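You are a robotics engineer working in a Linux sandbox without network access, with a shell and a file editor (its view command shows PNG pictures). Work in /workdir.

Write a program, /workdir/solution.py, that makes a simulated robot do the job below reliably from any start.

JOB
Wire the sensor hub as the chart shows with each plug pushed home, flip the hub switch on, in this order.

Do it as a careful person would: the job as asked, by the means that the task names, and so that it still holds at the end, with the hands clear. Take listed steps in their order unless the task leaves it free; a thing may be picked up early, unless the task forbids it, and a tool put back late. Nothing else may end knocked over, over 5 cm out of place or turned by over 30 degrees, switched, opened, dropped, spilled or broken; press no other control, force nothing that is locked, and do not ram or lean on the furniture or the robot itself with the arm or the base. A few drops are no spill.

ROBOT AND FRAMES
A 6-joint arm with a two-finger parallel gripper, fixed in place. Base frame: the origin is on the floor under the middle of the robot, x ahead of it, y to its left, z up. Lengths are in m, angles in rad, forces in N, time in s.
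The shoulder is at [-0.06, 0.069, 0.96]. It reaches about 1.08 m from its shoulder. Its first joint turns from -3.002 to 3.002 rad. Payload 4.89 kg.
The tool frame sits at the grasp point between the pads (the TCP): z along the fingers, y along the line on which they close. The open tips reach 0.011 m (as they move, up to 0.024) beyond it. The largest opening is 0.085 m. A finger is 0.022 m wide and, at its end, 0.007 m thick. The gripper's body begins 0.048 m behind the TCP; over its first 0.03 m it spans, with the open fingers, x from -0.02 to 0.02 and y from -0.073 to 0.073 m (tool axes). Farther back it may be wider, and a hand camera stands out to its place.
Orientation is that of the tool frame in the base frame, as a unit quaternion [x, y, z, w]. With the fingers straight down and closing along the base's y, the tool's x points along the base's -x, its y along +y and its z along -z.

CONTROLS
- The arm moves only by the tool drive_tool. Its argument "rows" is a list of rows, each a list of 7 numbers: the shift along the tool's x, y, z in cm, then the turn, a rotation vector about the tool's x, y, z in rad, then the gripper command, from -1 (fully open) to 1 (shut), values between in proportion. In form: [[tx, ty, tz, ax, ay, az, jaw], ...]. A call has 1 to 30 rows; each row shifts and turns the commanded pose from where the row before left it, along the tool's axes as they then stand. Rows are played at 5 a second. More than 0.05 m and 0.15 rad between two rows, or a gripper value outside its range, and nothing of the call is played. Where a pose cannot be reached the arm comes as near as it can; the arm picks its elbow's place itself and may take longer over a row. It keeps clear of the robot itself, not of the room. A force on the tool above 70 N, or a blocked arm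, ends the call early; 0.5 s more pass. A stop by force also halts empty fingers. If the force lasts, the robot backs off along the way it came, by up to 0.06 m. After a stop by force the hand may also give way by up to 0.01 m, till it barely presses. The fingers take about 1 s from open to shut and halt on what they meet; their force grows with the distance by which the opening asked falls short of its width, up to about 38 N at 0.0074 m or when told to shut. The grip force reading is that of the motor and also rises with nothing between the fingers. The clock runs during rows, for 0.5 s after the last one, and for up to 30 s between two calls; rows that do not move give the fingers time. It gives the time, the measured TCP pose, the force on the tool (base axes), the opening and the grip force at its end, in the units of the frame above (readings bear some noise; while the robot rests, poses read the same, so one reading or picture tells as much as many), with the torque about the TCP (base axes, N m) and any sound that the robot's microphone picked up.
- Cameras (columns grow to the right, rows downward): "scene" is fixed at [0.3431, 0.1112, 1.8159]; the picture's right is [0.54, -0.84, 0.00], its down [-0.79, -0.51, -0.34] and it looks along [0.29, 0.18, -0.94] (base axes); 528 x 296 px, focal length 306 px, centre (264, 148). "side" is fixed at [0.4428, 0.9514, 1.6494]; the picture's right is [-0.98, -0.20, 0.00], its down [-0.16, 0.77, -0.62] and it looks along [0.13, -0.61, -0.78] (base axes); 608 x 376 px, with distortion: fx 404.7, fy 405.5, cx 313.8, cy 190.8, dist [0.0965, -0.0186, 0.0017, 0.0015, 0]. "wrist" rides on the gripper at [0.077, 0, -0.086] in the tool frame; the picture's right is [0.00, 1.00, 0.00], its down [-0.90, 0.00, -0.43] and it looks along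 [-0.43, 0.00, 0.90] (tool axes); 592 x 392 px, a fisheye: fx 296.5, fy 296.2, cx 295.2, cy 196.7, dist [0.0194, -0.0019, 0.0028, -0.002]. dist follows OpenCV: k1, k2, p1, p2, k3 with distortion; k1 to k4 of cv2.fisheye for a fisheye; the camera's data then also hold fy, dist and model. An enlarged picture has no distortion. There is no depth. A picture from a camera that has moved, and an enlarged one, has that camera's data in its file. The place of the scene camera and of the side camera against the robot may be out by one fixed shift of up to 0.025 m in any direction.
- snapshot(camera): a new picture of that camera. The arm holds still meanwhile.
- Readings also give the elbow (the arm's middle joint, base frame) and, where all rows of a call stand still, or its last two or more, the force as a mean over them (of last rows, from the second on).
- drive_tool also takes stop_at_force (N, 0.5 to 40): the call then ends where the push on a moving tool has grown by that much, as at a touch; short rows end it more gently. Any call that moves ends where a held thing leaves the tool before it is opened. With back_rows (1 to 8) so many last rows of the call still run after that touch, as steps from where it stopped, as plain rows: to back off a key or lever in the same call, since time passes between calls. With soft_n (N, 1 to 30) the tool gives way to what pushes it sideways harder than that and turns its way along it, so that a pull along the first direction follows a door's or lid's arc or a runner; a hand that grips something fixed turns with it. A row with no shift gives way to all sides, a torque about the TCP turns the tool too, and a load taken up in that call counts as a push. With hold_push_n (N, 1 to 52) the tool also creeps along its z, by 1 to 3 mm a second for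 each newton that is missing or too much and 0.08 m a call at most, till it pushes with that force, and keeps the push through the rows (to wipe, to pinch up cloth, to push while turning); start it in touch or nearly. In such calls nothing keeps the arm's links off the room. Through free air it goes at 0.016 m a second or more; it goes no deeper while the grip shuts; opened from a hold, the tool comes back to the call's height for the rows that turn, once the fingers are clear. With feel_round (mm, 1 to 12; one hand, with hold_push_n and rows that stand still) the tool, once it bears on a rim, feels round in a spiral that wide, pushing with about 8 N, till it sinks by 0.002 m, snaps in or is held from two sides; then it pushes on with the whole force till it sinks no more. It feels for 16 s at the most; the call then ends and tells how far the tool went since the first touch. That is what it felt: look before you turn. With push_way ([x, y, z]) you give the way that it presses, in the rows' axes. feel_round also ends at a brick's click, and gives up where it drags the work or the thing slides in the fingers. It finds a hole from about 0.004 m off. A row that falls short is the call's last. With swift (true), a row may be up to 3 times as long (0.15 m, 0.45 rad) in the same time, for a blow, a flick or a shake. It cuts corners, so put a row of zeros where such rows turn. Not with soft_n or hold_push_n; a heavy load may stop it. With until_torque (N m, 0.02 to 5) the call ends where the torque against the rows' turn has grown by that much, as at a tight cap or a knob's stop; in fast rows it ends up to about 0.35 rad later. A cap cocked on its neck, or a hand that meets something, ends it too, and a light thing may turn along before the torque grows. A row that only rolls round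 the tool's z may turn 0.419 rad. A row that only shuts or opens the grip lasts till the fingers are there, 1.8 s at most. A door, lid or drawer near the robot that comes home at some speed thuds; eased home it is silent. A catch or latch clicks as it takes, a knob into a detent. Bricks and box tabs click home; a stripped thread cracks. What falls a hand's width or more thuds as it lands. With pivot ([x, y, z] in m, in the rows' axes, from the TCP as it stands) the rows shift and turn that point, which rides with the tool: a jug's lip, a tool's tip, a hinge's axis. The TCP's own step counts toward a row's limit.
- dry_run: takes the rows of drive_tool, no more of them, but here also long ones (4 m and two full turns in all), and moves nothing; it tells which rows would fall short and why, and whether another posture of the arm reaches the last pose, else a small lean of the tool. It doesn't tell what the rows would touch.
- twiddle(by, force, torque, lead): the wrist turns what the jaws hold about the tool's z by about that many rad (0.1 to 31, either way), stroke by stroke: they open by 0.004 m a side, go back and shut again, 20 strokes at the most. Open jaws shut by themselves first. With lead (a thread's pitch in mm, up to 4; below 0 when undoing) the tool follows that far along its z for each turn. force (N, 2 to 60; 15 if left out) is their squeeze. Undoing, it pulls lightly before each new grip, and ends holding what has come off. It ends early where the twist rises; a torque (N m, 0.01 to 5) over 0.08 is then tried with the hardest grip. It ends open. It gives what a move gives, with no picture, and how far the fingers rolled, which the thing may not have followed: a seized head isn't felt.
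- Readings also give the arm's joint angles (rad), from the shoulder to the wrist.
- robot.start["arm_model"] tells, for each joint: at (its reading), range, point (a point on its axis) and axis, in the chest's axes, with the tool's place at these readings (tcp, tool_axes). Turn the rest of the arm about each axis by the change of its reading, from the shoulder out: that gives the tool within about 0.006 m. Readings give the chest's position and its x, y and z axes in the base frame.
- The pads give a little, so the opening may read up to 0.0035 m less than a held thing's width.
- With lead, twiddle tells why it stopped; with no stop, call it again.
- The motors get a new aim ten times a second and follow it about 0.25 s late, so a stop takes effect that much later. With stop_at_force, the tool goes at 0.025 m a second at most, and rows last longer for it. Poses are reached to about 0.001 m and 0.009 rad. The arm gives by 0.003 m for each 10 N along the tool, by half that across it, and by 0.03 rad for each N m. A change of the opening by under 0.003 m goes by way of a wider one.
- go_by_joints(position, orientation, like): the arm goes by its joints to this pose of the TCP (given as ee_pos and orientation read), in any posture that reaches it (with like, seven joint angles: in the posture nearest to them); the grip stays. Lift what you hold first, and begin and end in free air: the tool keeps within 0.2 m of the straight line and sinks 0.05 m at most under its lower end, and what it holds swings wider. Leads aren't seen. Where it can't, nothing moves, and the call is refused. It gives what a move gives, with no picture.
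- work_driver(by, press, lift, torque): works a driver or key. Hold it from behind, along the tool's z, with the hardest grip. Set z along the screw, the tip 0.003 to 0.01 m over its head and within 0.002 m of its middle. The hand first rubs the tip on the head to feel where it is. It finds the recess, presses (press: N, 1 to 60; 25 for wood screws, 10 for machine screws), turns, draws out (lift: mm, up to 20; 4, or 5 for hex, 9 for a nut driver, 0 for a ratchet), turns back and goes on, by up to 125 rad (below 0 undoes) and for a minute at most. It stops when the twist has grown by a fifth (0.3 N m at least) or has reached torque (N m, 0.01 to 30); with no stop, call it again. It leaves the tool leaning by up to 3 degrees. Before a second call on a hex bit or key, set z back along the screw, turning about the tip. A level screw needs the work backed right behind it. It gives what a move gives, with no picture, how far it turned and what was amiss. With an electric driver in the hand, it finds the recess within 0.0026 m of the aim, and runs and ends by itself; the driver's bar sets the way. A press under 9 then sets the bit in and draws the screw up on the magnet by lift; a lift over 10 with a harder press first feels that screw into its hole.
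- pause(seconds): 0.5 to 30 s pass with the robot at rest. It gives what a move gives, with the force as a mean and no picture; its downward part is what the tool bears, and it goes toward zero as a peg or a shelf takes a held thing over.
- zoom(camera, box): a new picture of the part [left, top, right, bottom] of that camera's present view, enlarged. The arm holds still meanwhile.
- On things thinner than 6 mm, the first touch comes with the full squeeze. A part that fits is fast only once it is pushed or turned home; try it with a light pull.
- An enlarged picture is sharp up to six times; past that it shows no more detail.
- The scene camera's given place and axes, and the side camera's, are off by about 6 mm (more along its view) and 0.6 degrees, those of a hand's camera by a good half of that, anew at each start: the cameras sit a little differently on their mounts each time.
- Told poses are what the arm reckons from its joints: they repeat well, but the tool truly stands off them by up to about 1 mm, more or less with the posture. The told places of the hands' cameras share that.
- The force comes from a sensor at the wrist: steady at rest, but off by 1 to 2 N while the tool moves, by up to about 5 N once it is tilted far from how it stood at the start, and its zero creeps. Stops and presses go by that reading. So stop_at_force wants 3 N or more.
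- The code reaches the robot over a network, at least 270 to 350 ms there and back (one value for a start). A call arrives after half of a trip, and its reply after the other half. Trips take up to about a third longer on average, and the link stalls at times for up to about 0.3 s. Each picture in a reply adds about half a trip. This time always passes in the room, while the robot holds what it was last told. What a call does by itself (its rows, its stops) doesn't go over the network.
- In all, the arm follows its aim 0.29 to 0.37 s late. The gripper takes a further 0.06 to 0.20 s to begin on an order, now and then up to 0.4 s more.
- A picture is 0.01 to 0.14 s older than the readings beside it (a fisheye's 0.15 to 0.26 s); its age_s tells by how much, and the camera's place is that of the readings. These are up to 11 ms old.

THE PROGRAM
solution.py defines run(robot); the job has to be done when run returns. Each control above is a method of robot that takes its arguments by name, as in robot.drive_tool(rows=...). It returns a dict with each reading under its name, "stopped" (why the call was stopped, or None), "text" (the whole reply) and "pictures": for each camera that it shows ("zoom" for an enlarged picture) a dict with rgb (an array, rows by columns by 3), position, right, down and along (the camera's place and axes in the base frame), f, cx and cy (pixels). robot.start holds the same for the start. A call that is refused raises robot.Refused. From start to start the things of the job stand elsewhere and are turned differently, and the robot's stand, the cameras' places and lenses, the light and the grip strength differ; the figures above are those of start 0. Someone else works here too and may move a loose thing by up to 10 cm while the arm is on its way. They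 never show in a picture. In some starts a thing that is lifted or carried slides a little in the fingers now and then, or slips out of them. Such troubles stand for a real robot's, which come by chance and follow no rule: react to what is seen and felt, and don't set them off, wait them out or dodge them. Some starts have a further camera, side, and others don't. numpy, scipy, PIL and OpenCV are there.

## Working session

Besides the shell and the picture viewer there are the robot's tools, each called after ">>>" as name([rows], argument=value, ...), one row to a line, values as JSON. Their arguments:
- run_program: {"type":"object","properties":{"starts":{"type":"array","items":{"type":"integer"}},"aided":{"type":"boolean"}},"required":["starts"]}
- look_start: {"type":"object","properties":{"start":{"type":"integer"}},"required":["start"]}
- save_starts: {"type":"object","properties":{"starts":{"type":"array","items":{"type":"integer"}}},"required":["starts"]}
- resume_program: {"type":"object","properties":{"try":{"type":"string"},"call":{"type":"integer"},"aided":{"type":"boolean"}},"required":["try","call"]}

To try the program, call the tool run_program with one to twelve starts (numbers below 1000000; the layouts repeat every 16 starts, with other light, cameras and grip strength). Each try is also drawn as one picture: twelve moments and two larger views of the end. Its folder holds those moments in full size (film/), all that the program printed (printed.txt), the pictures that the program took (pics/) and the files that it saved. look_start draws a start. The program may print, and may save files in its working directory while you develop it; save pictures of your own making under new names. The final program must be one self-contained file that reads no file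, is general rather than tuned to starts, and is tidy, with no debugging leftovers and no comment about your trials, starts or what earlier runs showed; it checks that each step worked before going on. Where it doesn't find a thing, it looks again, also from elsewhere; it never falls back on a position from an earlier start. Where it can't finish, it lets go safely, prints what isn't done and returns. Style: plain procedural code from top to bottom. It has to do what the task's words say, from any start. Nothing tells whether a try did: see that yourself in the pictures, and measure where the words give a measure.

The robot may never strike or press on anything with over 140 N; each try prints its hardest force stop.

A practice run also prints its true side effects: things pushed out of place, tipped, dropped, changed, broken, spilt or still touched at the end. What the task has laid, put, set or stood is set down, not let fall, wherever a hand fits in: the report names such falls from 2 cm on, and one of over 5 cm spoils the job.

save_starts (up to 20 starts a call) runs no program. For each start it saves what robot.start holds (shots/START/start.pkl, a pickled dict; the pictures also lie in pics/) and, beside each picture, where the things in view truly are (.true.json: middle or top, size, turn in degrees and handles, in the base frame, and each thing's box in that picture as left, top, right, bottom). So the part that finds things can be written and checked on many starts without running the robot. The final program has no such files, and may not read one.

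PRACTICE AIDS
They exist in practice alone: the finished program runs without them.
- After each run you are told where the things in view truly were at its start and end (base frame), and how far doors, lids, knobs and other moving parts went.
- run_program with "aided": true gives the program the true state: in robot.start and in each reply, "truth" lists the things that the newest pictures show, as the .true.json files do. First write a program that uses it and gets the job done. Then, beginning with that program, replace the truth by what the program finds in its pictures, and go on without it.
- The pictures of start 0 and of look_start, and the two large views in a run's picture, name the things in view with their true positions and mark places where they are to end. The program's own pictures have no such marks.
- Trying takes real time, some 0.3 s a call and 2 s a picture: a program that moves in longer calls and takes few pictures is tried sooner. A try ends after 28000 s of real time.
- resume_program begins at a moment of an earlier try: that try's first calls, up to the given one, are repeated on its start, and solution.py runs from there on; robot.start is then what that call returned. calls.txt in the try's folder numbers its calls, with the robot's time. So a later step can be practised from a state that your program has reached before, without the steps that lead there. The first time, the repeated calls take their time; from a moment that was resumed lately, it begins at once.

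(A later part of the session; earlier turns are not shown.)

>>> run_program(starts=[96,97,98,99,100,101,102,104,105,107,109,111], aided=true)

```text
start 96: the program ran to its end; ended at 1350 s after 523 calls; force stops 0; side effects: none; picture: runs/017_start96/film.png
truly, at the start (base frame, m): green lead middle [0.673, 0.043, 0.743]; green plug middle [0.712, 0.175, 0.747], turned 64.0 degrees; green plug middle [0.748, 0.159, 0.747], turned 67.0 degrees; yellow lead middle [0.567, 0.032, 0.743]; yellow plug middle [0.582, 0.17, 0.747], turned 68.0 degrees; yellow plug middle [0.62, 0.16, 0.747], turned 77.0 degrees; blue lead middle [0.686, 0.695, 0.743]; blue plug middle [0.614, 0.578, 0.747], turned 67.0 degrees; blue plug middle [0.65, 0.562, 0.747], turned 74.0 degrees; red lead middle [0.736, 0.61, 0.743]; red plug middle [0.707, 0.475, 0.747], turned 93.0 degrees; red plug middle [0.747, 0.472, 0.747], turned 85.0 degrees; white lead middle [0.627, 0.32, 0.743]; white plug middle [0.589, 0.452, 0.747], turned 97.0 degrees; white plug middle [0.628, 0.458, 0.747], turned 99.0 degrees; hub switch middle [0.84, 0.285, 0.823], turned to 0.0 degrees (shut 0.0, open 90.0)
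truly, at the end (base frame, m): green lead middle [0.665, 0.454, 0.757]; green plug middle [0.775, 0.6, 0.78], turned -48.0 degrees; green plug middle [0.775, 0.31, 0.78], turned -1.0 degrees; yellow lead middle [0.642, 0.466, 0.759]; yellow plug middle [0.775, 0.52, 0.78], turned -49.0 degrees; yellow plug middle [0.775, 0.43, 0.78], turned 83.0 degrees; blue lead middle [0.65, 0.293, 0.759]; blue plug middle [0.775, 0.18, 0.78], turned 79.0 degrees; blue plug middle [0.775, 0.39, 0.78], turned 108.0 degrees; red lead middle [0.647, 0.189, 0.759]; red plug middle [0.775, 0.1, 0.78], turned 109.0 degrees; red plug middle [0.775, 0.27, 0.78], turned 149.0 degrees; white lead middle [0.674, 0.185, 0.761]; white plug middle [0.775, 0.35, 0.78], turned 16.0 degrees; white plug middle [0.775, 0.02, 0.78], turned 65.0 degrees; hub switch middle [0.84, 0.285, 0.823], turned to 90.0 degrees (shut 0.0, open 90.0)
truly, parts that move: hub switch turns from 0 (shut) to 90 (open) degrees: 0 at the start, 0 to 90 on the way, 90 at the end
The hub is wired as the chart shows and switched on.
plugged 10 setbacks ['green', 'white', 'yellow', 'yellow', 'yellow', 'yellow', 'blue'] t 1349.8

start 97: the program ran to its end; ended at 1146 s after 467 calls; force stops 0; side effects: none; picture: runs/017_start97/film.png
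truly, at the start (base frame, m): green lead middle [0.751, -0.009, 0.743]; green plug middle [0.751, 0.129, 0.747], turned 83.0 degrees; green plug middle [0.79, 0.122, 0.747], turned 102.0 degrees; yellow lead middle [0.724, -0.063, 0.745]; yellow plug middle [0.66, 0.06, 0.747], turned 114.0 degrees; yellow plug middle [0.698, 0.071, 0.748], turned -73.0 degrees; blue lead middle [0.622, 0.618, 0.743]; blue plug middle [0.627, 0.48, 0.747], turned 101.0 degrees; blue plug middle [0.666, 0.488, 0.747], turned 108.0 degrees; red lead middle [0.793, 0.471, 0.743]; red plug middle [0.746, 0.341, 0.747], turned 85.0 degrees; red plug middle [0.785, 0.333, 0.747], turned 77.0 degrees; white lead middle [0.72, 0.276, 0.743]; white plug middle [0.627, 0.378, 0.747], turned 123.0 degrees; white plug middle [0.661, 0.4, 0.747], turned 125.0 degrees; hub switch middle [0.89, 0.185, 0.823], turned to 0.0 degrees (shut 0.0, open 90.0)
truly, at the end (base frame, m): green lead middle [0.715, 0.354, 0.756]; green plug middle [0.825, 0.499, 0.78], turned -27.0 degrees; green plug middle [0.825, 0.21, 0.78], turned -90.0 degrees; yellow lead middle [0.691, 0.37, 0.758]; yellow plug middle [0.825, 0.42, 0.779], turned -13.0 degrees; yellow plug middle [0.825, 0.33, 0.78], turned 101.0 degrees; blue lead middle [0.704, 0.177, 0.761]; blue plug middle [0.825, 0.08, 0.78], turned -26.0 degrees; blue plug middle [0.825, 0.29, 0.78], turned 17.0 degrees; red lead middle [0.696, 0.085, 0.759]; red plug middle [0.825, 0.0, 0.78], turned 110.0 degrees; red plug middle [0.825, 0.17, 0.78], turned -20.0 degrees; white lead middle [0.725, 0.086, 0.761]; white plug middle [0.825, 0.25, 0.78], turned 167.0 degrees; white plug middle [0.825, -0.08, 0.78], turned 31.0 degrees; hub switch middle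 [0.89, 0.184, 0.823], turned to 90.0 degrees (shut 0.0, open 90.0)
truly, parts that move: hub switch turns from 0 (shut) to 90 (open) degrees: 0 at the start, 0 to 90 on the way, 90 at the end
The hub is wired as the chart shows and switched on.
plugged 10 setbacks ['white', 'red', 'yellow', 'yellow', 'yellow', 'blue'] t 1145.4

start 98: the program ran to its end; ended at 1240 s after 469 calls; force stops 0; side effects: none; picture: runs/017_start98/film.png
truly, at the start (base frame, m): green lead middle [0.702, 0.077, 0.743]; green plug middle [0.653, 0.202, 0.747], turned 111.0 degrees; green plug middle [0.69, 0.216, 0.747], turned 107.0 degrees; yellow lead middle [0.474, -0.014, 0.738]; yellow plug middle [0.526, 0.113, 0.747], turned -65.0 degrees; yellow plug middle [0.56, 0.093, 0.747], turned -38.0 degrees; blue lead middle [0.539, 0.679, 0.743]; blue plug middle [0.528, 0.542, 0.747], turned 94.0 degrees; blue plug middle [0.568, 0.544, 0.747], turned 101.0 degrees; red lead middle [0.658, 0.44, 0.743]; red plug middle [0.625, 0.308, 0.747], turned 78.0 degrees; red plug middle [0.665, 0.301, 0.747], turned 78.0 degrees; white lead middle [0.61, 0.348, 0.744]; white plug middle [0.617, 0.477, 0.747], turned 103.0 degrees; white plug middle [0.656, 0.48, 0.747], turned 89.0 degrees; hub switch middle [0.79, 0.235, 0.823], turned to 0.0 degrees (shut 0.0, open 90.0)
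truly, at the end (base frame, m): green lead middle [0.638, 0.369, 0.767]; green plug middle [0.725, 0.549, 0.78], turned -107.0 degrees; green plug middle [0.725, 0.259, 0.78], turned -55.0 degrees; yellow lead middle [0.594, 0.406, 0.756]; yellow plug middle [0.725, 0.47, 0.78], turned -15.0 degrees; yellow plug middle [0.725, 0.38, 0.78], turned -113.0 degrees; blue lead middle [0.6, 0.237, 0.761]; blue plug middle [0.725, 0.13, 0.78], turned -114.0 degrees; blue plug middle [0.725, 0.34, 0.78], turned 154.0 degrees; red lead middle [0.597, 0.143, 0.758]; red plug middle [0.725, 0.05, 0.78], turned -9.0 degrees; red plug middle [0.725, 0.22, 0.78], turned -81.0 degrees; white lead middle [0.651, 0.136, 0.78]; white plug middle [0.725, 0.3, 0.78], turned 25.0 degrees; white plug middle [0.725, -0.03, 0.78], turned 146.0 degrees; hub switch middle [0.79, 0.235, 0.823], turned to 90.0 degrees (shut 0.0, open 90.0)
truly, parts that move: hub switch turns from 0 (shut) to 90 (open) degrees: 0 at the start, 0 to 90 on the way, 90 at the end
The hub is wired as the chart shows and switched on.
plugged 10 setbacks ['green', 'white'] t 1239.5

start 99: the program ran to its end; ended at 1090 s after 433 calls; force stops 0; side effects: none; picture: runs/017_start99/film.png
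truly, at the start (base frame, m): green lead middle [0.838, -0.085, 0.743]; green plug middle [0.802, 0.048, 0.747], turned 96.0 degrees; green plug middle [0.841, 0.053, 0.747], turned 99.0 degrees; yellow lead middle [0.767, -0.161, 0.743]; yellow plug middle [0.709, -0.034, 0.747], turned 100.0 degrees; yellow plug middle [0.747, -0.025, 0.747], turned 112.0 degrees; blue lead middle [0.678, 0.551, 0.743]; blue plug middle [0.708, 0.416, 0.747], turned 116.0 degrees; blue plug middle [0.743, 0.43, 0.747], turned 124.0 degrees; red lead middle [0.737, 0.445, 0.745]; red plug middle [0.792, 0.316, 0.747], turned 103.0 degrees; red plug middle [0.823, 0.341, 0.747], turned 88.0 degrees; white lead middle [0.752, 0.104, 0.743]; white plug middle [0.755, 0.242, 0.747], turned 79.0 degrees; white plug middle [0.794, 0.235, 0.747], turned 82.0 degrees; hub switch middle [0.94, 0.135, 0.823], turned to 0.0 degrees (shut 0.0, open 90.0)
truly, at the end (base frame, m): green lead middle [0.766, 0.305, 0.756]; green plug middle [0.875, 0.449, 0.78], turned -11.0 degrees; green plug middle [0.875, 0.16, 0.78], turned 132.0 degrees; yellow lead middle [0.746, 0.309, 0.759]; yellow plug middle [0.875, 0.369, 0.78], turned -150.0 degrees; yellow plug middle [0.875, 0.28, 0.78], turned -95.0 degrees; blue lead middle [0.756, 0.13, 0.761]; blue plug middle [0.875, 0.03, 0.78], turned 98.0 degrees; blue plug middle [0.875, 0.24, 0.78], turned -90.0 degrees; red lead middle [0.745, 0.039, 0.762]; red plug middle [0.875, -0.05, 0.78], turned 68.0 degrees; red plug middle [0.875, 0.12, 0.78], turned -86.0 degrees; white lead middle [0.775, 0.03, 0.768]; white plug middle [0.875, 0.2, 0.78], turned -21.0 degrees; white plug middle [0.875, -0.13, 0.78], turned 2.0 degrees; hub switch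 middle [0.94, 0.134, 0.823], turned to 90.0 degrees (shut 0.0, open 90.0)
truly, parts that move: hub switch turns from 0 (shut) to 90 (open) degrees: 0 at the start, 0 to 90 on the way, 90 at the end
The hub is wired as the chart shows and switched on.
plugged 10 setbacks ['yellow', 'yellow', 'yellow', 'blue', 'blue'] t 1090.0

start 100: the program ran to its end; ended at 1167 s after 463 calls; force stops 0; side effects: none; picture: runs/017_start100/film.png
truly, at the start (base frame, m): green lead middle [0.714, 0.093, 0.743]; green plug middle [0.721, 0.23, 0.747], turned 78.0 degrees; green plug middle [0.76, 0.223, 0.747], turned 80.0 degrees; yellow lead middle [0.551, -0.096, 0.743]; yellow plug middle [0.588, 0.037, 0.747], turned 9.0 degrees; yellow plug middle [0.625, 0.021, 0.747], turned 7.0 degrees; blue lead middle [0.625, 0.568, 0.743]; blue plug middle [0.617, 0.43, 0.747], turned 96.0 degrees; blue plug middle [0.657, 0.434, 0.747], turned 103.0 degrees; red lead middle [0.774, 0.498, 0.743]; red plug middle [0.733, 0.377, 0.747], turned 59.0 degrees; red plug middle [0.768, 0.358, 0.747], turned 87.0 degrees; white lead middle [0.567, 0.216, 0.743]; white plug middle [0.572, 0.354, 0.747], turned 79.0 degrees; white plug middle [0.611, 0.347, 0.747], turned 81.0 degrees; hub switch middle [0.84, 0.185, 0.823], turned to 0.0 degrees (shut 0.0, open 90.0)
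truly, at the end (base frame, m): green lead middle [0.675, 0.339, 0.761]; green plug middle [0.774, 0.499, 0.78], turned -81.0 degrees; green plug middle [0.775, 0.21, 0.78], turned 59.0 degrees; yellow lead middle [0.641, 0.367, 0.762]; yellow plug middle [0.775, 0.42, 0.78], turned -129.0 degrees; yellow plug middle [0.775, 0.33, 0.78], turned -133.0 degrees; blue lead middle [0.65, 0.187, 0.76]; blue plug middle [0.775, 0.08, 0.78], turned 67.0 degrees; blue plug middle [0.775, 0.29, 0.78], turned 105.0 degrees; red lead middle [0.649, 0.07, 0.759]; red plug middle [0.775, 0.0, 0.78], turned -81.0 degrees; red plug middle [0.775, 0.17, 0.78], turned -22.0 degrees; white lead middle [0.674, 0.088, 0.761]; white plug middle [0.775, 0.25, 0.78], turned 149.0 degrees; white plug middle [0.775, -0.079, 0.78], turned 93.0 degrees; hub switch middle [0.84, 0.185, 0.823], turned to 90.0 degrees (shut 0.0, open 90.0)
truly, parts that move: hub switch turns from 0 (shut) to 90 (open) degrees: 0 at the start, 0 to 90 on the way, 90 at the end
The hub is wired as the chart shows and switched on.
plugged 10 setbacks ['white', 'blue', 'yellow', 'yellow'] t 1167.2

start 101: the program ran to its end; ended at 1067 s after 423 calls; force stops 0; side effects: none; picture: runs/017_start101/film.png
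truly, at the start (base frame, m): green lead middle [0.622, 0.128, 0.743]; green plug middle [0.649, 0.263, 0.747], turned 69.0 degrees; green plug middle [0.687, 0.25, 0.747], turned 73.0 degrees; yellow lead middle [0.484, 0.048, 0.741]; yellow plug middle [0.531, 0.178, 0.747], turned -47.0 degrees; yellow plug middle [0.567, 0.159, 0.748], turned 60.0 degrees; blue lead middle [0.547, 0.694, 0.743]; blue plug middle [0.538, 0.556, 0.747], turned 95.0 degrees; blue plug middle [0.578, 0.56, 0.747], turned 103.0 degrees; red lead middle [0.697, 0.52, 0.743]; red plug middle [0.635, 0.402, 0.747], turned 63.0 degrees; red plug middle [0.67, 0.383, 0.747], turned 62.0 degrees; white lead middle [0.581, 0.274, 0.743]; white plug middle [0.545, 0.407, 0.747], turned 95.0 degrees; white plug middle [0.585, 0.412, 0.747], turned 99.0 degrees; hub switch middle [0.79, 0.285, 0.823], turned to 0.0 degrees (shut 0.0, open 90.0)
truly, at the end (base frame, m): green lead middle [0.621, 0.438, 0.757]; green plug middle [0.725, 0.599, 0.78], turned 73.0 degrees; green plug middle [0.725, 0.31, 0.78], turned -162.0 degrees; yellow lead middle [0.591, 0.475, 0.76]; yellow plug middle [0.725, 0.52, 0.78], turned -169.0 degrees; yellow plug middle [0.725, 0.43, 0.78], turned -156.0 degrees; blue lead middle [0.6, 0.294, 0.761]; blue plug middle [0.725, 0.18, 0.78], turned -8.0 degrees; blue plug middle [0.725, 0.39, 0.78], turned -12.0 degrees; red lead middle [0.609, 0.214, 0.758]; red plug middle [0.725, 0.1, 0.78], turned 97.0 degrees; red plug middle [0.725, 0.27, 0.78], turned 70.0 degrees; white lead middle [0.625, 0.183, 0.766]; white plug middle [0.725, 0.35, 0.78], turned -90.0 degrees; white plug middle [0.725, 0.02, 0.78], turned 127.0 degrees; hub switch middle [0.79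, 0.285, 0.823], turned to 90.0 degrees (shut 0.0, open 90.0)
truly, parts that move: hub switch turns from 0 (shut) to 90 (open) degrees: 0 at the start, 0 to 90 on the way, 90 at the end
The hub is wired as the chart shows and switched on.
plugged 10 setbacks ['yellow', 'yellow'] t 1066.9

start 102: the program ran to its end; ended at 1256 s after 492 calls; force stops 0; side effects: none; picture: runs/017_start102/film.png
truly, at the start (base frame, m): green lead middle [0.738, 0.132, 0.744]; green plug middle [0.742, 0.272, 0.748], turned -108.0 degrees; green plug middle [0.78, 0.26, 0.747], turned 70.0 degrees; yellow lead middle [0.681, -0.031, 0.743]; yellow plug middle [0.637, 0.1, 0.747], turned 93.0 degrees; yellow plug middle [0.676, 0.107, 0.747], turned 102.0 degrees; blue lead middle [0.638, 0.652, 0.743]; blue plug middle [0.671, 0.519, 0.747], turned 113.0 degrees; blue plug middle [0.708, 0.534, 0.747], turned 120.0 degrees; red lead middle [0.764, 0.531, 0.743]; red plug middle [0.724, 0.399, 0.747], turned 88.0 degrees; red plug middle [0.763, 0.393, 0.747], turned 80.0 degrees; white lead middle [0.691, 0.284, 0.743]; white plug middle [0.624, 0.404, 0.747], turned 110.0 degrees; white plug middle [0.661, 0.419, 0.747], turned 115.0 degrees; hub switch middle [0.89, 0.235, 0.823], turned to 0.0 degrees (shut 0.0, open 90.0)
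truly, at the end (base frame, m): green lead middle [0.723, 0.386, 0.759]; green plug middle [0.825, 0.55, 0.78], turned -143.0 degrees; green plug middle [0.825, 0.26, 0.78], turned 172.0 degrees; yellow lead middle [0.691, 0.429, 0.76]; yellow plug middle [0.825, 0.47, 0.78], turned 162.0 degrees; yellow plug middle [0.825, 0.38, 0.78], turned -146.0 degrees; blue lead middle [0.701, 0.237, 0.758]; blue plug middle [0.825, 0.13, 0.78], turned 15.0 degrees; blue plug middle [0.825, 0.34, 0.78], turned -24.0 degrees; red lead middle [0.707, 0.162, 0.758]; red plug middle [0.825, 0.05, 0.78], turned -9.0 degrees; red plug middle [0.825, 0.22, 0.78], turned 86.0 degrees; white lead middle [0.725, 0.135, 0.761]; white plug middle [0.825, 0.3, 0.78], turned -42.0 degrees; white plug middle [0.825, -0.03, 0.78], turned 76.0 degrees; hub switch middle [0.89, 0.234, 0.823], turned to 90.0 degrees (shut 0.0, open 90.0)
truly, parts that move: hub switch turns from 0 (shut) to 90 (open) degrees: 0 at the start, 0 to 90 on the way, 90 at the end
The hub is wired as the chart shows and switched on.
plugged 10 setbacks ['yellow', 'yellow', 'yellow', 'yellow', 'yellow', 'yellow'] t 1255.9

start 104: the program ran to its end; ended at 1133 s after 441 calls; force stops 0; side effects: none; picture: runs/017_start104/film.png
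truly, at the start (base frame, m): green lead middle [0.745, -0.031, 0.743]; green plug middle [0.742, 0.109, 0.747], turned 78.0 degrees; green plug middle [0.781, 0.099, 0.747], turned 74.0 degrees; yellow lead middle [0.695, -0.147, 0.743]; yellow plug middle [0.666, -0.012, 0.747], turned 87.0 degrees; yellow plug middle [0.706, -0.009, 0.747], turned 95.0 degrees; blue lead middle [0.693, 0.645, 0.743]; blue plug middle [0.646, 0.516, 0.747], turned 79.0 degrees; blue plug middle [0.686, 0.508, 0.747], turned 86.0 degrees; red lead middle [0.738, 0.501, 0.743]; red plug middle [0.737, 0.363, 0.747], turned 104.0 degrees; red plug middle [0.776, 0.368, 0.747], turned 96.0 degrees; white lead middle [0.627, 0.171, 0.743]; white plug middle [0.685, 0.296, 0.747], turned 51.0 degrees; white plug middle [0.718, 0.274, 0.747], turned 53.0 degrees; hub switch middle [0.89, 0.185, 0.823], turned to 0.0 degrees (shut 0.0, open 90.0)
truly, at the end (base frame, m): green lead middle [0.713, 0.349, 0.759]; green plug middle [0.825, 0.499, 0.78], turned 94.0 degrees; green plug middle [0.825, 0.21, 0.78], turned -80.0 degrees; yellow lead middle [0.692, 0.364, 0.759]; yellow plug middle [0.825, 0.42, 0.78], turned 111.0 degrees; yellow plug middle [0.825, 0.33, 0.78], turned 172.0 degrees; blue lead middle [0.718, 0.18, 0.778]; blue plug middle [0.825, 0.08, 0.78], turned -25.0 degrees; blue plug middle [0.825, 0.29, 0.78], turned 90.0 degrees; red lead middle [0.696, 0.087, 0.759]; red plug middle [0.825, 0.0, 0.78], turned -132.0 degrees; red plug middle [0.825, 0.17, 0.779], turned -169.0 degrees; white lead middle [0.725, 0.086, 0.761]; white plug middle [0.825, 0.25, 0.78], turned 158.0 degrees; white plug middle [0.825, -0.08, 0.78], turned 173.0 degrees; hub switch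 middle [0.89, 0.184, 0.823], turned to 90.0 degrees (shut 0.0, open 90.0)
truly, parts that move: hub switch turns from 0 (shut) to 90 (open) degrees: 0 at the start, 0 to 90 on the way, 90 at the end
The hub is wired as the chart shows and switched on.
plugged 10 setbacks ['red', 'yellow', 'yellow', 'yellow', 'yellow', 'yellow'] t 1132.4

start 105: the program ran to its end; ended at 1191 s after 456 calls; force stops 1, the hardest at 70 N; side effects: none; picture: runs/017_start105/film.png
truly, at the start (base frame, m): green lead middle [0.676, 0.112, 0.744]; green plug middle [0.676, 0.25, 0.748], turned -94.0 degrees; green plug middle [0.711, 0.245, 0.747], turned 46.0 degrees; yellow lead middle [0.563, -0.076, 0.743]; yellow plug middle [0.588, 0.06, 0.747], turned 60.0 degrees; yellow plug middle [0.626, 0.047, 0.747], turned 62.0 degrees; blue lead middle [0.68, 0.639, 0.743]; blue plug middle [0.667, 0.502, 0.747], turned 93.0 degrees; blue plug middle [0.706, 0.504, 0.747], turned 102.0 degrees; red lead middle [0.688, 0.505, 0.744]; red plug middle [0.683, 0.369, 0.747], turned 100.0 degrees; red plug middle [0.723, 0.372, 0.747], turned 94.0 degrees; white lead middle [0.642, 0.204, 0.743]; white plug middle [0.579, 0.323, 0.747], turned 41.0 degrees; white plug middle [0.615, 0.341, 0.747], turned 120.0 degrees; hub switch middle [0.84, 0.235, 0.823], turned to 0.0 degrees (shut 0.0, open 90.0)
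truly, at the end (base frame, m): green lead middle [0.665, 0.398, 0.756]; green plug middle [0.775, 0.549, 0.78], turned -49.0 degrees; green plug middle [0.774, 0.259, 0.78], turned -85.0 degrees; yellow lead middle [0.649, 0.459, 0.762]; yellow plug middle [0.775, 0.47, 0.78], turned -90.0 degrees; yellow plug middle [0.775, 0.38, 0.78], turned 25.0 degrees; blue lead middle [0.673, 0.189, 0.758]; blue plug middle [0.775, 0.13, 0.78], turned 82.0 degrees; blue plug middle [0.775, 0.34, 0.78], turned 149.0 degrees; red lead middle [0.645, 0.132, 0.759]; red plug middle [0.775, 0.05, 0.78], turned -63.0 degrees; red plug middle [0.775, 0.22, 0.78], turned -92.0 degrees; white lead middle [0.675, 0.142, 0.76]; white plug middle [0.774, 0.3, 0.78], turned 90.0 degrees; white plug middle [0.775, -0.029, 0.78], turned 89.0 degrees; hub switch middle [0.84, 0.235, 0.823], turned to 90.0 degrees (shut 0.0, open 90.0)
truly, parts that move: hub switch turns from 0 (shut) to 90 (open) degrees: 0 at the start, 0 to 90 on the way, 90 at the end
The hub is wired as the chart shows and switched on.
plugged 10 setbacks ['blue', 'white', 'white', 'white', 'yellow'] t 1190.3

start 107: the program ran to its end; ended at 1449 s after 578 calls; force stops 0; side effects: none; picture: runs/017_start107/film.png
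truly, at the start (base frame, m): green lead middle [0.754, 0.114, 0.743]; green plug middle [0.719, 0.244, 0.747], turned 105.0 degrees; green plug middle [0.757, 0.254, 0.747], turned 101.0 degrees; yellow lead middle [0.589, -0.068, 0.743]; yellow plug middle [0.61, 0.069, 0.748], turned 75.0 degrees; yellow plug middle [0.648, 0.057, 0.747], turned 75.0 degrees; blue lead middle [0.612, 0.583, 0.743]; blue plug middle [0.612, 0.446, 0.747], turned 99.0 degrees; blue plug middle [0.651, 0.452, 0.747], turned 106.0 degrees; red lead middle [0.722, 0.474, 0.743]; red plug middle [0.702, 0.337, 0.747], turned 97.0 degrees; red plug middle [0.742, 0.337, 0.747], turned 88.0 degrees; white lead middle [0.608, 0.164, 0.743]; white plug middle [0.572, 0.283, 0.747], turned 119.0 degrees; white plug middle [0.612, 0.282, 0.747], turned 44.0 degrees; hub switch middle [0.84, 0.185, 0.823], turned to 0.0 degrees (shut 0.0, open 90.0)
truly, at the end (base frame, m): green lead middle [0.678, 0.363, 0.762]; green plug middle [0.775, 0.5, 0.78], turned 16.0 degrees; green plug middle [0.774, 0.211, 0.78], turned -55.0 degrees; yellow lead middle [0.641, 0.376, 0.76]; yellow plug middle [0.775, 0.42, 0.78], turned -159.0 degrees; yellow plug middle [0.775, 0.33, 0.78], turned -155.0 degrees; blue lead middle [0.65, 0.186, 0.76]; blue plug middle [0.775, 0.08, 0.78], turned -162.0 degrees; blue plug middle [0.775, 0.29, 0.78], turned 107.0 degrees; red lead middle [0.646, 0.087, 0.759]; red plug middle [0.775, 0.0, 0.78], turned -53.0 degrees; red plug middle [0.775, 0.17, 0.78], turned -94.0 degrees; white lead middle [0.676, 0.085, 0.756]; white plug middle [0.775, 0.25, 0.781], turned 155.0 degrees; white plug middle [0.775, -0.08, 0.78], turned 130.0 degrees; hub switch middle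 [0.84, 0.185, 0.823], turned to 90.0 degrees (shut 0.0, open 90.0)
truly, parts that move: hub switch turns from 0 (shut) to 90 (open) degrees: 0 at the start, 0 to 90 on the way, 90 at the end
The hub is wired as the chart shows and switched on.
plugged 10 setbacks ['green', 'white', 'red', 'yellow', 'yellow', 'yellow', 'yellow', 'blue', 'yellow'] t 1448.4

start 109: the program ran to its end; ended at 1175 s after 470 calls; force stops 0; side effects: none; picture: runs/017_start109/film.png
truly, at the start (base frame, m): green lead middle [0.644, 0.077, 0.743]; green plug middle [0.661, 0.214, 0.747], turned 73.0 degrees; green plug middle [0.7, 0.202, 0.747], turned 71.0 degrees; yellow lead middle [0.627, -0.117, 0.743]; yellow plug middle [0.552, -0.001, 0.747], turned 107.0 degrees; yellow plug middle [0.586, 0.015, 0.747], turned 120.0 degrees; blue lead middle [0.612, 0.581, 0.743]; blue plug middle [0.577, 0.448, 0.747], turned 84.0 degrees; blue plug middle [0.617, 0.444, 0.747], turned 91.0 degrees; red lead middle [0.686, 0.435, 0.743]; red plug middle [0.65, 0.302, 0.747], turned 90.0 degrees; red plug middle [0.69, 0.297, 0.747], turned 82.0 degrees; white lead middle [0.5, 0.253, 0.742]; white plug middle [0.556, 0.379, 0.747], turned -10.0 degrees; white plug middle [0.59, 0.357, 0.747], turned 1.0 degrees; hub switch middle [0.79, 0.185, 0.823], turned to 0.0 degrees (shut 0.0, open 90.0)
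truly, at the end (base frame, m): green lead middle [0.613, 0.353, 0.759]; green plug middle [0.725, 0.499, 0.78], turned -11.0 degrees; green plug middle [0.725, 0.21, 0.78], turned 151.0 degrees; yellow lead middle [0.591, 0.377, 0.761]; yellow plug middle [0.725, 0.42, 0.78], turned 170.0 degrees; yellow plug middle [0.725, 0.33, 0.781], turned -152.0 degrees; blue lead middle [0.6, 0.186, 0.761]; blue plug middle [0.725, 0.08, 0.78], turned -3.0 degrees; blue plug middle [0.725, 0.29, 0.78], turned -85.0 degrees; red lead middle [0.597, 0.097, 0.76]; red plug middle [0.725, 0.0, 0.78], turned 70.0 degrees; red plug middle [0.725, 0.17, 0.78], turned 10.0 degrees; white lead middle [0.624, 0.086, 0.761]; white plug middle [0.725, 0.25, 0.78], turned 129.0 degrees; white plug middle [0.725, -0.08, 0.78], turned -108.0 degrees; hub switch middle [0.79, 0.185, 0.823], turned to 90.0 degrees (shut 0.0, open 90.0)
truly, parts that move: hub switch turns from 0 (shut) to 90 (open) degrees: 0 at the start, 0 to 90 on the way, 90 at the end
The hub is wired as the chart shows and switched on.
plugged 10 setbacks ['red', 'yellow', 'yellow', 'blue', 'yellow', 'blue'] t 1174.8

start 111: the program ran to its end; ended at 1712 s after 706 calls; force stops 0; side effects: none; picture: runs/017_start111/film.png
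truly, at the start (base frame, m): green lead middle [0.742, 0.013, 0.743]; green plug middle [0.752, 0.152, 0.747], turned 66.0 degrees; green plug middle [0.785, 0.13, 0.747], turned 41.0 degrees; yellow lead middle [0.699, -0.082, 0.743]; yellow plug middle [0.635, 0.04, 0.747], turned 102.0 degrees; yellow plug middle [0.672, 0.053, 0.747], turned 111.0 degrees; blue lead middle [0.652, 0.57, 0.743]; blue plug middle [0.671, 0.434, 0.747], turned 107.0 degrees; blue plug middle [0.709, 0.445, 0.747], turned 114.0 degrees; red lead middle [0.741, 0.481, 0.743]; red plug middle [0.73, 0.341, 0.747], turned 101.0 degrees; red plug middle [0.769, 0.351, 0.747], turned 105.0 degrees; white lead middle [0.686, 0.185, 0.743]; white plug middle [0.647, 0.317, 0.747], turned 97.0 degrees; white plug middle [0.687, 0.323, 0.747], turned 100.0 degrees; hub switch middle [0.89, 0.185, 0.823], turned to 0.0 degrees (shut 0.0, open 90.0)
truly, at the end (base frame, m): green lead middle [0.712, 0.361, 0.759]; green plug middle [0.823, 0.5, 0.78], turned 66.0 degrees; green plug middle [0.823, 0.209, 0.78], turned 109.0 degrees; yellow lead middle [0.691, 0.373, 0.759]; yellow plug middle [0.825, 0.42, 0.78], turned -13.0 degrees; yellow plug middle [0.825, 0.33, 0.78], turned -13.0 degrees; blue lead middle [0.706, 0.171, 0.759]; blue plug middle [0.825, 0.08, 0.779], turned 178.0 degrees; blue plug middle [0.825, 0.29, 0.78], turned -116.0 degrees; red lead middle [0.709, 0.127, 0.765]; red plug middle [0.825, 0.0, 0.78], turned 175.0 degrees; red plug middle [0.825, 0.17, 0.78], turned 163.0 degrees; white lead middle [0.738, 0.099, 0.766]; white plug middle [0.825, -0.08, 0.78], turned 15.0 degrees; white plug middle [0.825, 0.25, 0.78], turned 90.0 degrees; hub switch middle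 [0.89, 0.185, 0.823], turned to 90.0 degrees (shut 0.0, open 90.0)
truly, parts that move: hub switch turns from 0 (shut) to 90 (open) degrees: 0 at the start, 0 to 90 on the way, 90 at the end
The hub is wired as the chart shows and switched on.
plugged 10 setbacks ['green', 'blue', 'blue', 'red', 'red', 'red', 'white', 'white', 'white', 'white', 'yellow', 'yellow', 'yellow', 'yellow', 'yellow'] t 1711.8
```

```bash
cd /workdir; cp -r dev/parts dev/parts_v4 2>/dev/null; ls dev dev/parts; wc -l dev/parts/*; ls runs | tail -20
```

```text
dev:
S.py
base.py
bl.sh
body1.txt
cam.py
data.py
ed.py
g.png
g2.png
g3.png
grid.py
lg.sh
ma.png
mb.png
mk.sh
mont.py
mos.py
parts
parts_v1
parts_v2
parts_v2b
parts_v3
parts_v4
pic.py
res.py
t1.py
t10.py
t11.py
t12.py
t13.py
t14.py
t15.py
t16.py
t17.py
t18.py
t2.py
t20.py
t21.py
t3.py
t4.py
t5.py
t6.py
t7.py
t8.py
t9.py
tr.py
tw.py
vs.py

dev/parts:
dbg_collect.py
dbg_exp1.py
dbg_exp2.py
dbg_log.py
dbg_res.py
p0.py
p1.py
p2.py
p3.py
p4.py
p5.py
   22 dev/parts/dbg_collect.py
   26 dev/parts/dbg_exp1.py
   20 dev/parts/dbg_exp2.py
   66 dev/parts/dbg_log.py
   13 dev/parts/dbg_res.py
   56 dev/parts/p0.py
  254 dev/parts/p1.py
  219 dev/parts/p2.py
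  305 dev/parts/p3.py
  489 dev/parts/p4.py
   57 dev/parts/p5.py
 1527 total
014_start89
014_start90
014_start92
014_start93
014_start94
014_start95
015_start93
016_start93
017_start100
017_start101
017_start102
017_start104
017_start105
017_start107
017_start109
017_start111
017_start96
017_start97
017_start98
017_start99
```

```bash
cd /workdir; cat dev/parts/p0.py dev/parts/p1.py
```

```text
"""Wire the sensor hub as its chart shows, then turn the hub's switch on.

All places are in the bench frame: x points into the sockets and is zero on their faces, y runs
to the left along the row of sockets, z is the height over the bench top. Until the sockets are
measured, that frame is a rough guess.
"""
import cv2
import numpy as np
from scipy import ndimage
from scipy.optimize import least_squares, linear_sum_assignment, minimize
from scipy.spatial.transform import Rotation

# The equipment (m, degrees).
ROUGH_BENCH_HEIGHT = 0.74
SOCKET_HEIGHT, SOCKET_RADIUS, SOCKET_COUNT = 0.040, 0.0045, 10
BOX_HEIGHT, TOPPER_HEIGHT = 0.072, 0.13
KNOB_SETBACK, KNOB_HEIGHT, KNOB_THICKNESS, KNOB_ON = 0.050, 0.094, 0.009, -45
BODY_HALF_LENGTH, BODY_HALF_WIDTH, PLUG_HALF_LENGTH = 0.015, 0.0075, 0.027
LEAST_WIDTH, FLAT_WIDTH, CORNER_WIDTH = 0.0128, 0.0172, 0.0198
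PIN_LENGTH, CABLE_RADIUS, LEAD_LENGTH = 0.012, 0.002, 0.47
COLOURS = ("red", "yellow", "green", "blue", "white")

# The arm and the hand (m, degrees).
WRIST_SETBACK, WRIST_OFFSET, WRIST_REACH, WRIST_RANGE = 0.242, 0.13, 0.90, 168
CAMERA_IN_TOOL = np.array([0.077, 0.0, -0.086])
FINGER_SLOPE = 0.15
FULL_OPENING, GRASP_OPENING, NARROW_OPENING, SHUT = 0.085, 0.024, 0.013, 0.0
TIP_REACH, PAD_HALF_WIDTH, FINGER_THICKNESS = 0.0235, 0.011, 0.007

# The way of working (m, degrees, N).
TRAVEL_HEIGHT, SWING_HEIGHT, CARRY_HEIGHT = 0.14, 0.17, 0.08
LANE, PARKING_REACH = -0.075, 0.42
LEAN = 15
GRIP_DEPTH, SPREAD = 0.019, 0.024
PUSH_FORCE, SNAG_FORCE = 18, 7
STATIONS = np.array([-0.56, -0.27, 0.03, 0.33, 0.56])
MOST_ATTEMPTS = 60

# Parts of the hand camera's picture to enlarge (pixels).
WIDE_BOX = (100, 20, 492, 260)
ROW_BOX = (125, 50, 467, 245)
CHART_BOX = (115, 30, 477, 250)
SURVEY_BOX = (100, 0, 492, 260)
CLOSE_BOX = (176, 0, 416, 236)
HAND_BOX = (206, 180, 386, 360)
SOCKET_BOX = (216, 37, 376, 197)

MAP_STEP = 0.001
PLUG_SCORE, OUTLINE_SCORE = 0.45, 0.32

X, Y, Z = np.eye(3)
TOOL_DOWN = np.diag([-1.0, 1.0, -1.0])


class Trouble(Exception):
    """A step of the job can't be done."""


# ---------------------------------------------------------------- geometry and pictures

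def turn(axis, degrees):
    return Rotation.from_rotvec(np.radians(degrees) * np.asarray(axis, float)).as_matrix()


def hand_axes(yaw=0.0, tilt=0.0):
    """Tool axes with the fingers down, the camera looking towards yaw, raised by tilt."""
    return turn(Z, yaw) @ turn(Y, -tilt) @ TOOL_DOWN


def between(axes, yaw, other_axes, other_yaw, part):
    """Tool axes part of the way from one attitude to another, going round as the yaws count."""
    lean, other_lean = turn(Z, -yaw) @ axes, turn(Z, -other_yaw) @ other_axes
    change = Rotation.from_matrix(lean.T @ other_lean).as_rotvec()
    return turn(Z, yaw + part * (other_yaw - yaw)) @ lean @ Rotation.from_rotvec(part * change).as_matrix()


def heading(degrees):
    return np.array([np.cos(np.radians(degrees)), np.sin(np.radians(degrees)), 0.0])


def wrapped(degrees, middle=0.0):
    return (degrees - middle + 180.0) % 360.0 - 180.0 + middle


def placed(cell, picture, mount=np.zeros(6)):
    """A picture with its camera's place in the bench frame, corrected by the mount's error."""
    u, _, vt = np.linalg.svd(np.array([picture["right"], picture["down"], picture["along"]]))
    axes = u @ vt @ cell["axes"]
    position = (np.array(picture["position"]) - cell["origin"]) @ cell["axes"]
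    return {"raw": picture, "rgb": np.ascontiguousarray(picture["rgb"]), "f": picture["f"],
            "centre": np.array([picture["cx"], picture["cy"]]),
            "position": position + mount[:3] @ axes,
            "axes": Rotation.from_rotvec(mount[3:]).as_matrix().T @ axes}


def project(view, points):
    local = (np.asarray(points) - view["position"]) @ view["axes"].T
    return view["centre"] + view["f"] * local[..., :2] / np.maximum(local[..., 2:], 1e-6)


def sight_line(view, pixel):
    flat = (np.asarray(pixel, float) - view["centre"]) / view["f"]
    line = np.concatenate([flat, np.ones_like(flat[..., :1])], -1) @ view["axes"]
    return line / np.linalg.norm(line, axis=-1, keepdims=True)


def slide_to(view, point, axis, level):
    """Where the line of sight through a point meets the plane point[axis] = level."""
    line = point - view["position"]
    reach = (level - view["position"][axis]) / line[..., axis]
    return view["position"] + line * reach[..., None]


def sheet_points(corner, across, down, width, height, step):
    """The points of a flat sheet, as rows by columns by 3."""
    u, v = np.meshgrid(np.arange(0, width, step), np.arange(0, height, step))
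    return np.asarray(corner, float) + u[..., None] * across + v[..., None] * down


def sample(view, points, image=None):
    """The picture (or an image of the same view) at these points; zero outside of it."""
    pixels = np.clip(project(view, points), -9999, 9999).astype(np.float32)
    image = view["rgb"] if image is None else image
    return cv2.remap(image, pixels[..., 0], pixels[..., 1], cv2.INTER_LINEAR)


def disc(radius):
    size = 2 * int(round(radius)) + 1
    return cv2.getStructuringElement(cv2.MORPH_ELLIPSE, (size, size))


def opened(mask, radius):
    return cv2.morphologyEx(mask.astype(np.uint8), cv2.MORPH_OPEN, disc(radius)) > 0


def closed(mask, radius):
    return cv2.morphologyEx(mask.astype(np.uint8), cv2.MORPH_CLOSE, disc(radius)) > 0


def blobs(mask, least):
    """The connected parts of a mask with at least that many pixels, largest first."""
    labels, _ = ndimage.label(mask)
    sizes = np.bincount(labels.ravel())[1:]
    return [labels == k + 1 for k in np.argsort(-sizes) if sizes[k] >= least]


def chroma(rgb):
    """Logarithms of red over green and of blue over green: they hardly change in a shadow."""
    logs = np.log(rgb.astype(np.float32) + 6)
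    return logs[..., 0] - logs[..., 1], logs[..., 2] - logs[..., 1]


def is_bench(rgb):
    red, blue = chroma(rgb)
    return (red < -0.25) & (np.abs(blue) < 0.2) & (rgb[..., 1] > 25)


def hues(rgb):
    """Masks of the four strong colours."""
    red, blue = chroma(rgb)
    lit = rgb.max(-1) > 25
    return {"red": lit & (red > 0.45) & (blue > -0.5),
            "yellow": lit & (red > -0.2) & (red < 0.45) & (blue < -0.33),
            "green": lit & (red <= -0.2) & (blue < -0.24),
            "blue": lit & (red < 0) & (blue > 0.32)}


# ---------------------------------------------------------------- the arm

def tool_pose(cell):
    reading = cell["reading"]
    position = (np.array(reading["ee_pos"]) - cell["origin"]) @ cell["axes"]
    return position, cell["axes"].T @ Rotation.from_quat(reading["orientation"]).as_matrix()


def tool_yaw(cell):
    """The hand's yaw, counted on through full turns as the wrist's joint counts them."""
    side = tool_pose(cell)[1][:, 1]
    joints = cell["reading"]["joint angles"]
    rough = np.degrees(joints[0] - joints[-1] - np.arctan2(cell["axes"][1, 0], cell["axes"][0, 0]))
    return wrapped(np.degrees(np.arctan2(-side[0], side[1])), rough)


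def jaw_command(opening):
    return float(np.clip(1 - 2 * opening / FULL_OPENING, -1, 1))


def drive(cell, rows, **options):
    """Plays rows (shifts in m) at the present opening. Tells whether they all ran."""
    jaw = jaw_command(cell["opening"])
    rows = [[*map(float, 100 * np.array(row[:3])), *map(float, row[3:]), jaw] for row in rows]
    for first in range(0, len(rows), 30):
        cell["reading"] = cell["robot"].drive_tool(rows=rows[first:first + 30], **options)
        cell["heard"] += [line for line in cell["reading"]["text"].splitlines() if "heard" in line]
        if cell["reading"]["stopped"]:
            return False
    return True


def rest(cell, rows=2):
    drive(cell, [np.zeros(6)] * rows)


def set_opening(cell, opening):
    cell["opening"] = opening
    rest(cell, 1)


def rows_through(cell, poses, step):
    rows = []
    position, axes = tool_pose(cell)
    for goal, goal_axes in poses:
        shift, twist = np.asarray(goal) - position, Rotation.from_matrix(axes.T @ goal_axes).as_rotvec()
        count = int(max(np.linalg.norm(shift) / step, np.linalg.norm(twist) / 0.13)) + 1
        for _ in range(count):
            rows.append([*(shift @ axes / count), *(twist / count)])
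            axes = axes @ Rotation.from_rotvec(twist / count).as_matrix()
        position = np.asarray(goal)
    return rows


def move(cell, *poses, step=0.04, **options):
    """Goes straight from pose to pose and settles. Tells whether nothing stopped it."""
    done = drive(cell, rows_through(cell, poses, step) + [np.zeros(6)] * 2, **options)
    if not done:
        rest(cell)
    return done


def shift_by(cell, shift, rows=1, **options):
    """Shifts the commanded pose, whatever the tool presses on."""
    return drive(cell, [[*(np.asarray(shift) @ tool_pose(cell)[1] / rows), 0, 0, 0]] * rows, **options)


def look(cell, box):
    return placed(cell, cell["robot"].zoom(camera="wrist", box=list(box))["pictures"]["zoom"],
                  cell["mount"])


def in_reach(cell, position, axes):
    wrist = position - WRIST_SETBACK * axes[:, 2]
    return np.linalg.norm(wrist - shoulder(cell)) < WRIST_REACH


def within_reach(cell, position, axes):
    """The nearest place at the same height that the tool reaches with these axes."""
    way = (position - WRIST_SETBACK * axes[:, 2] - shoulder(cell))
    most = np.sqrt((WRIST_REACH - 0.002) ** 2 - way[2] ** 2)
    return position - way * [1, 1, 0] * max(1 - most / np.linalg.norm(way[:2]), 0)


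def shoulder(cell):
    start = cell["robot"].start
    point = np.array(start["chest position"]) + np.array(start["arm_model"]["point"][0]) @ start["chest axes"]
    return (point - cell["origin"]) @ cell["axes"]


def yaw_limits(cell, position, axes):
    """The least and the greatest yaw that the wrist's joint allows at this place."""
    x, y, _ = position - WRIST_SETBACK * axes[:, 2] - shoulder(cell)
    middle = np.degrees(np.arctan2(y, x) - np.arcsin(min(WRIST_OFFSET / np.hypot(x, y), 1)))
    return middle - WRIST_RANGE, middle + WRIST_RANGE


def look_from(cell, place, yaw, tilt, box):
    """Opens the hand wide, takes its camera to a place and gets an enlarged picture."""
    axes = hand_axes(yaw, tilt)
    travel(cell, np.asarray(place, float) - axes @ CAMERA_IN_TOOL, yaw, axes, FULL_OPENING)
    return look(cell, box)


def look_at(cell, target, offset, box):
    """Looks down at a target from that far off, or from as near to there as the arm reaches."""
    place = np.asarray(target, float) + offset
    for _ in range(30):
        x, y, z = target - place
        axes = turn(X, np.degrees(np.arctan2(y, -z))) @ hand_axes(0, np.degrees(np.arctan2(x, np.hypot(y, z))) - 10)
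        if in_reach(cell, place - axes @ CAMERA_IN_TOOL, axes):
            break
        inward = (shoulder(cell) - place) * [1, 1, 0]
        place += 0.01 * inward / np.linalg.norm(inward)
    travel(cell, place - axes @ CAMERA_IN_TOOL, 0, axes, FULL_OPENING)
    return look(cell, box)


def rise(cell):
    """Lifts the hand clear of the equipment. It gives way to a cable that hangs on a finger."""
    for _ in range(8):
        position, axes = tool_pose(cell)
        clear = within_reach(cell, np.append(position[:2], TRAVEL_HEIGHT), axes)
        if position[2] > TRAVEL_HEIGHT - 0.005 or move(cell, (clear, axes), step=0.005, stop_at_force=SNAG_FORCE):
            return
        pull = np.array(cell["reading"]["contact_force"]) @ cell["axes"]
        shift_by(cell, 0.015 * pull / np.linalg.norm(pull), 3, stop_at_force=SNAG_FORCE)
        rest(cell)


def travel(cell, goal, yaw, axes, opening):
    """Rises, crosses over while it turns and sets the fingers, and comes down to the goal."""
    rise(cell)
    cell["opening"] = opening
    above = within_reach(cell, np.append(goal[:2], max(goal[2], TRAVEL_HEIGHT)), axes)
    for _ in range(3):
        here, here_axes = tool_pose(cell)
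        start_yaw = tool_yaw(cell)
        poses = [(here + part * (above - here), between(here_axes, start_yaw, axes, yaw, part))
                 for part in ((1 / 3, 2 / 3, 1) if abs(yaw - start_yaw) > 120 else (1,))]
        move(cell, *poses, (goal, axes))
        if np.linalg.norm(tool_pose(cell)[0] - goal) < 0.01:
            return
```

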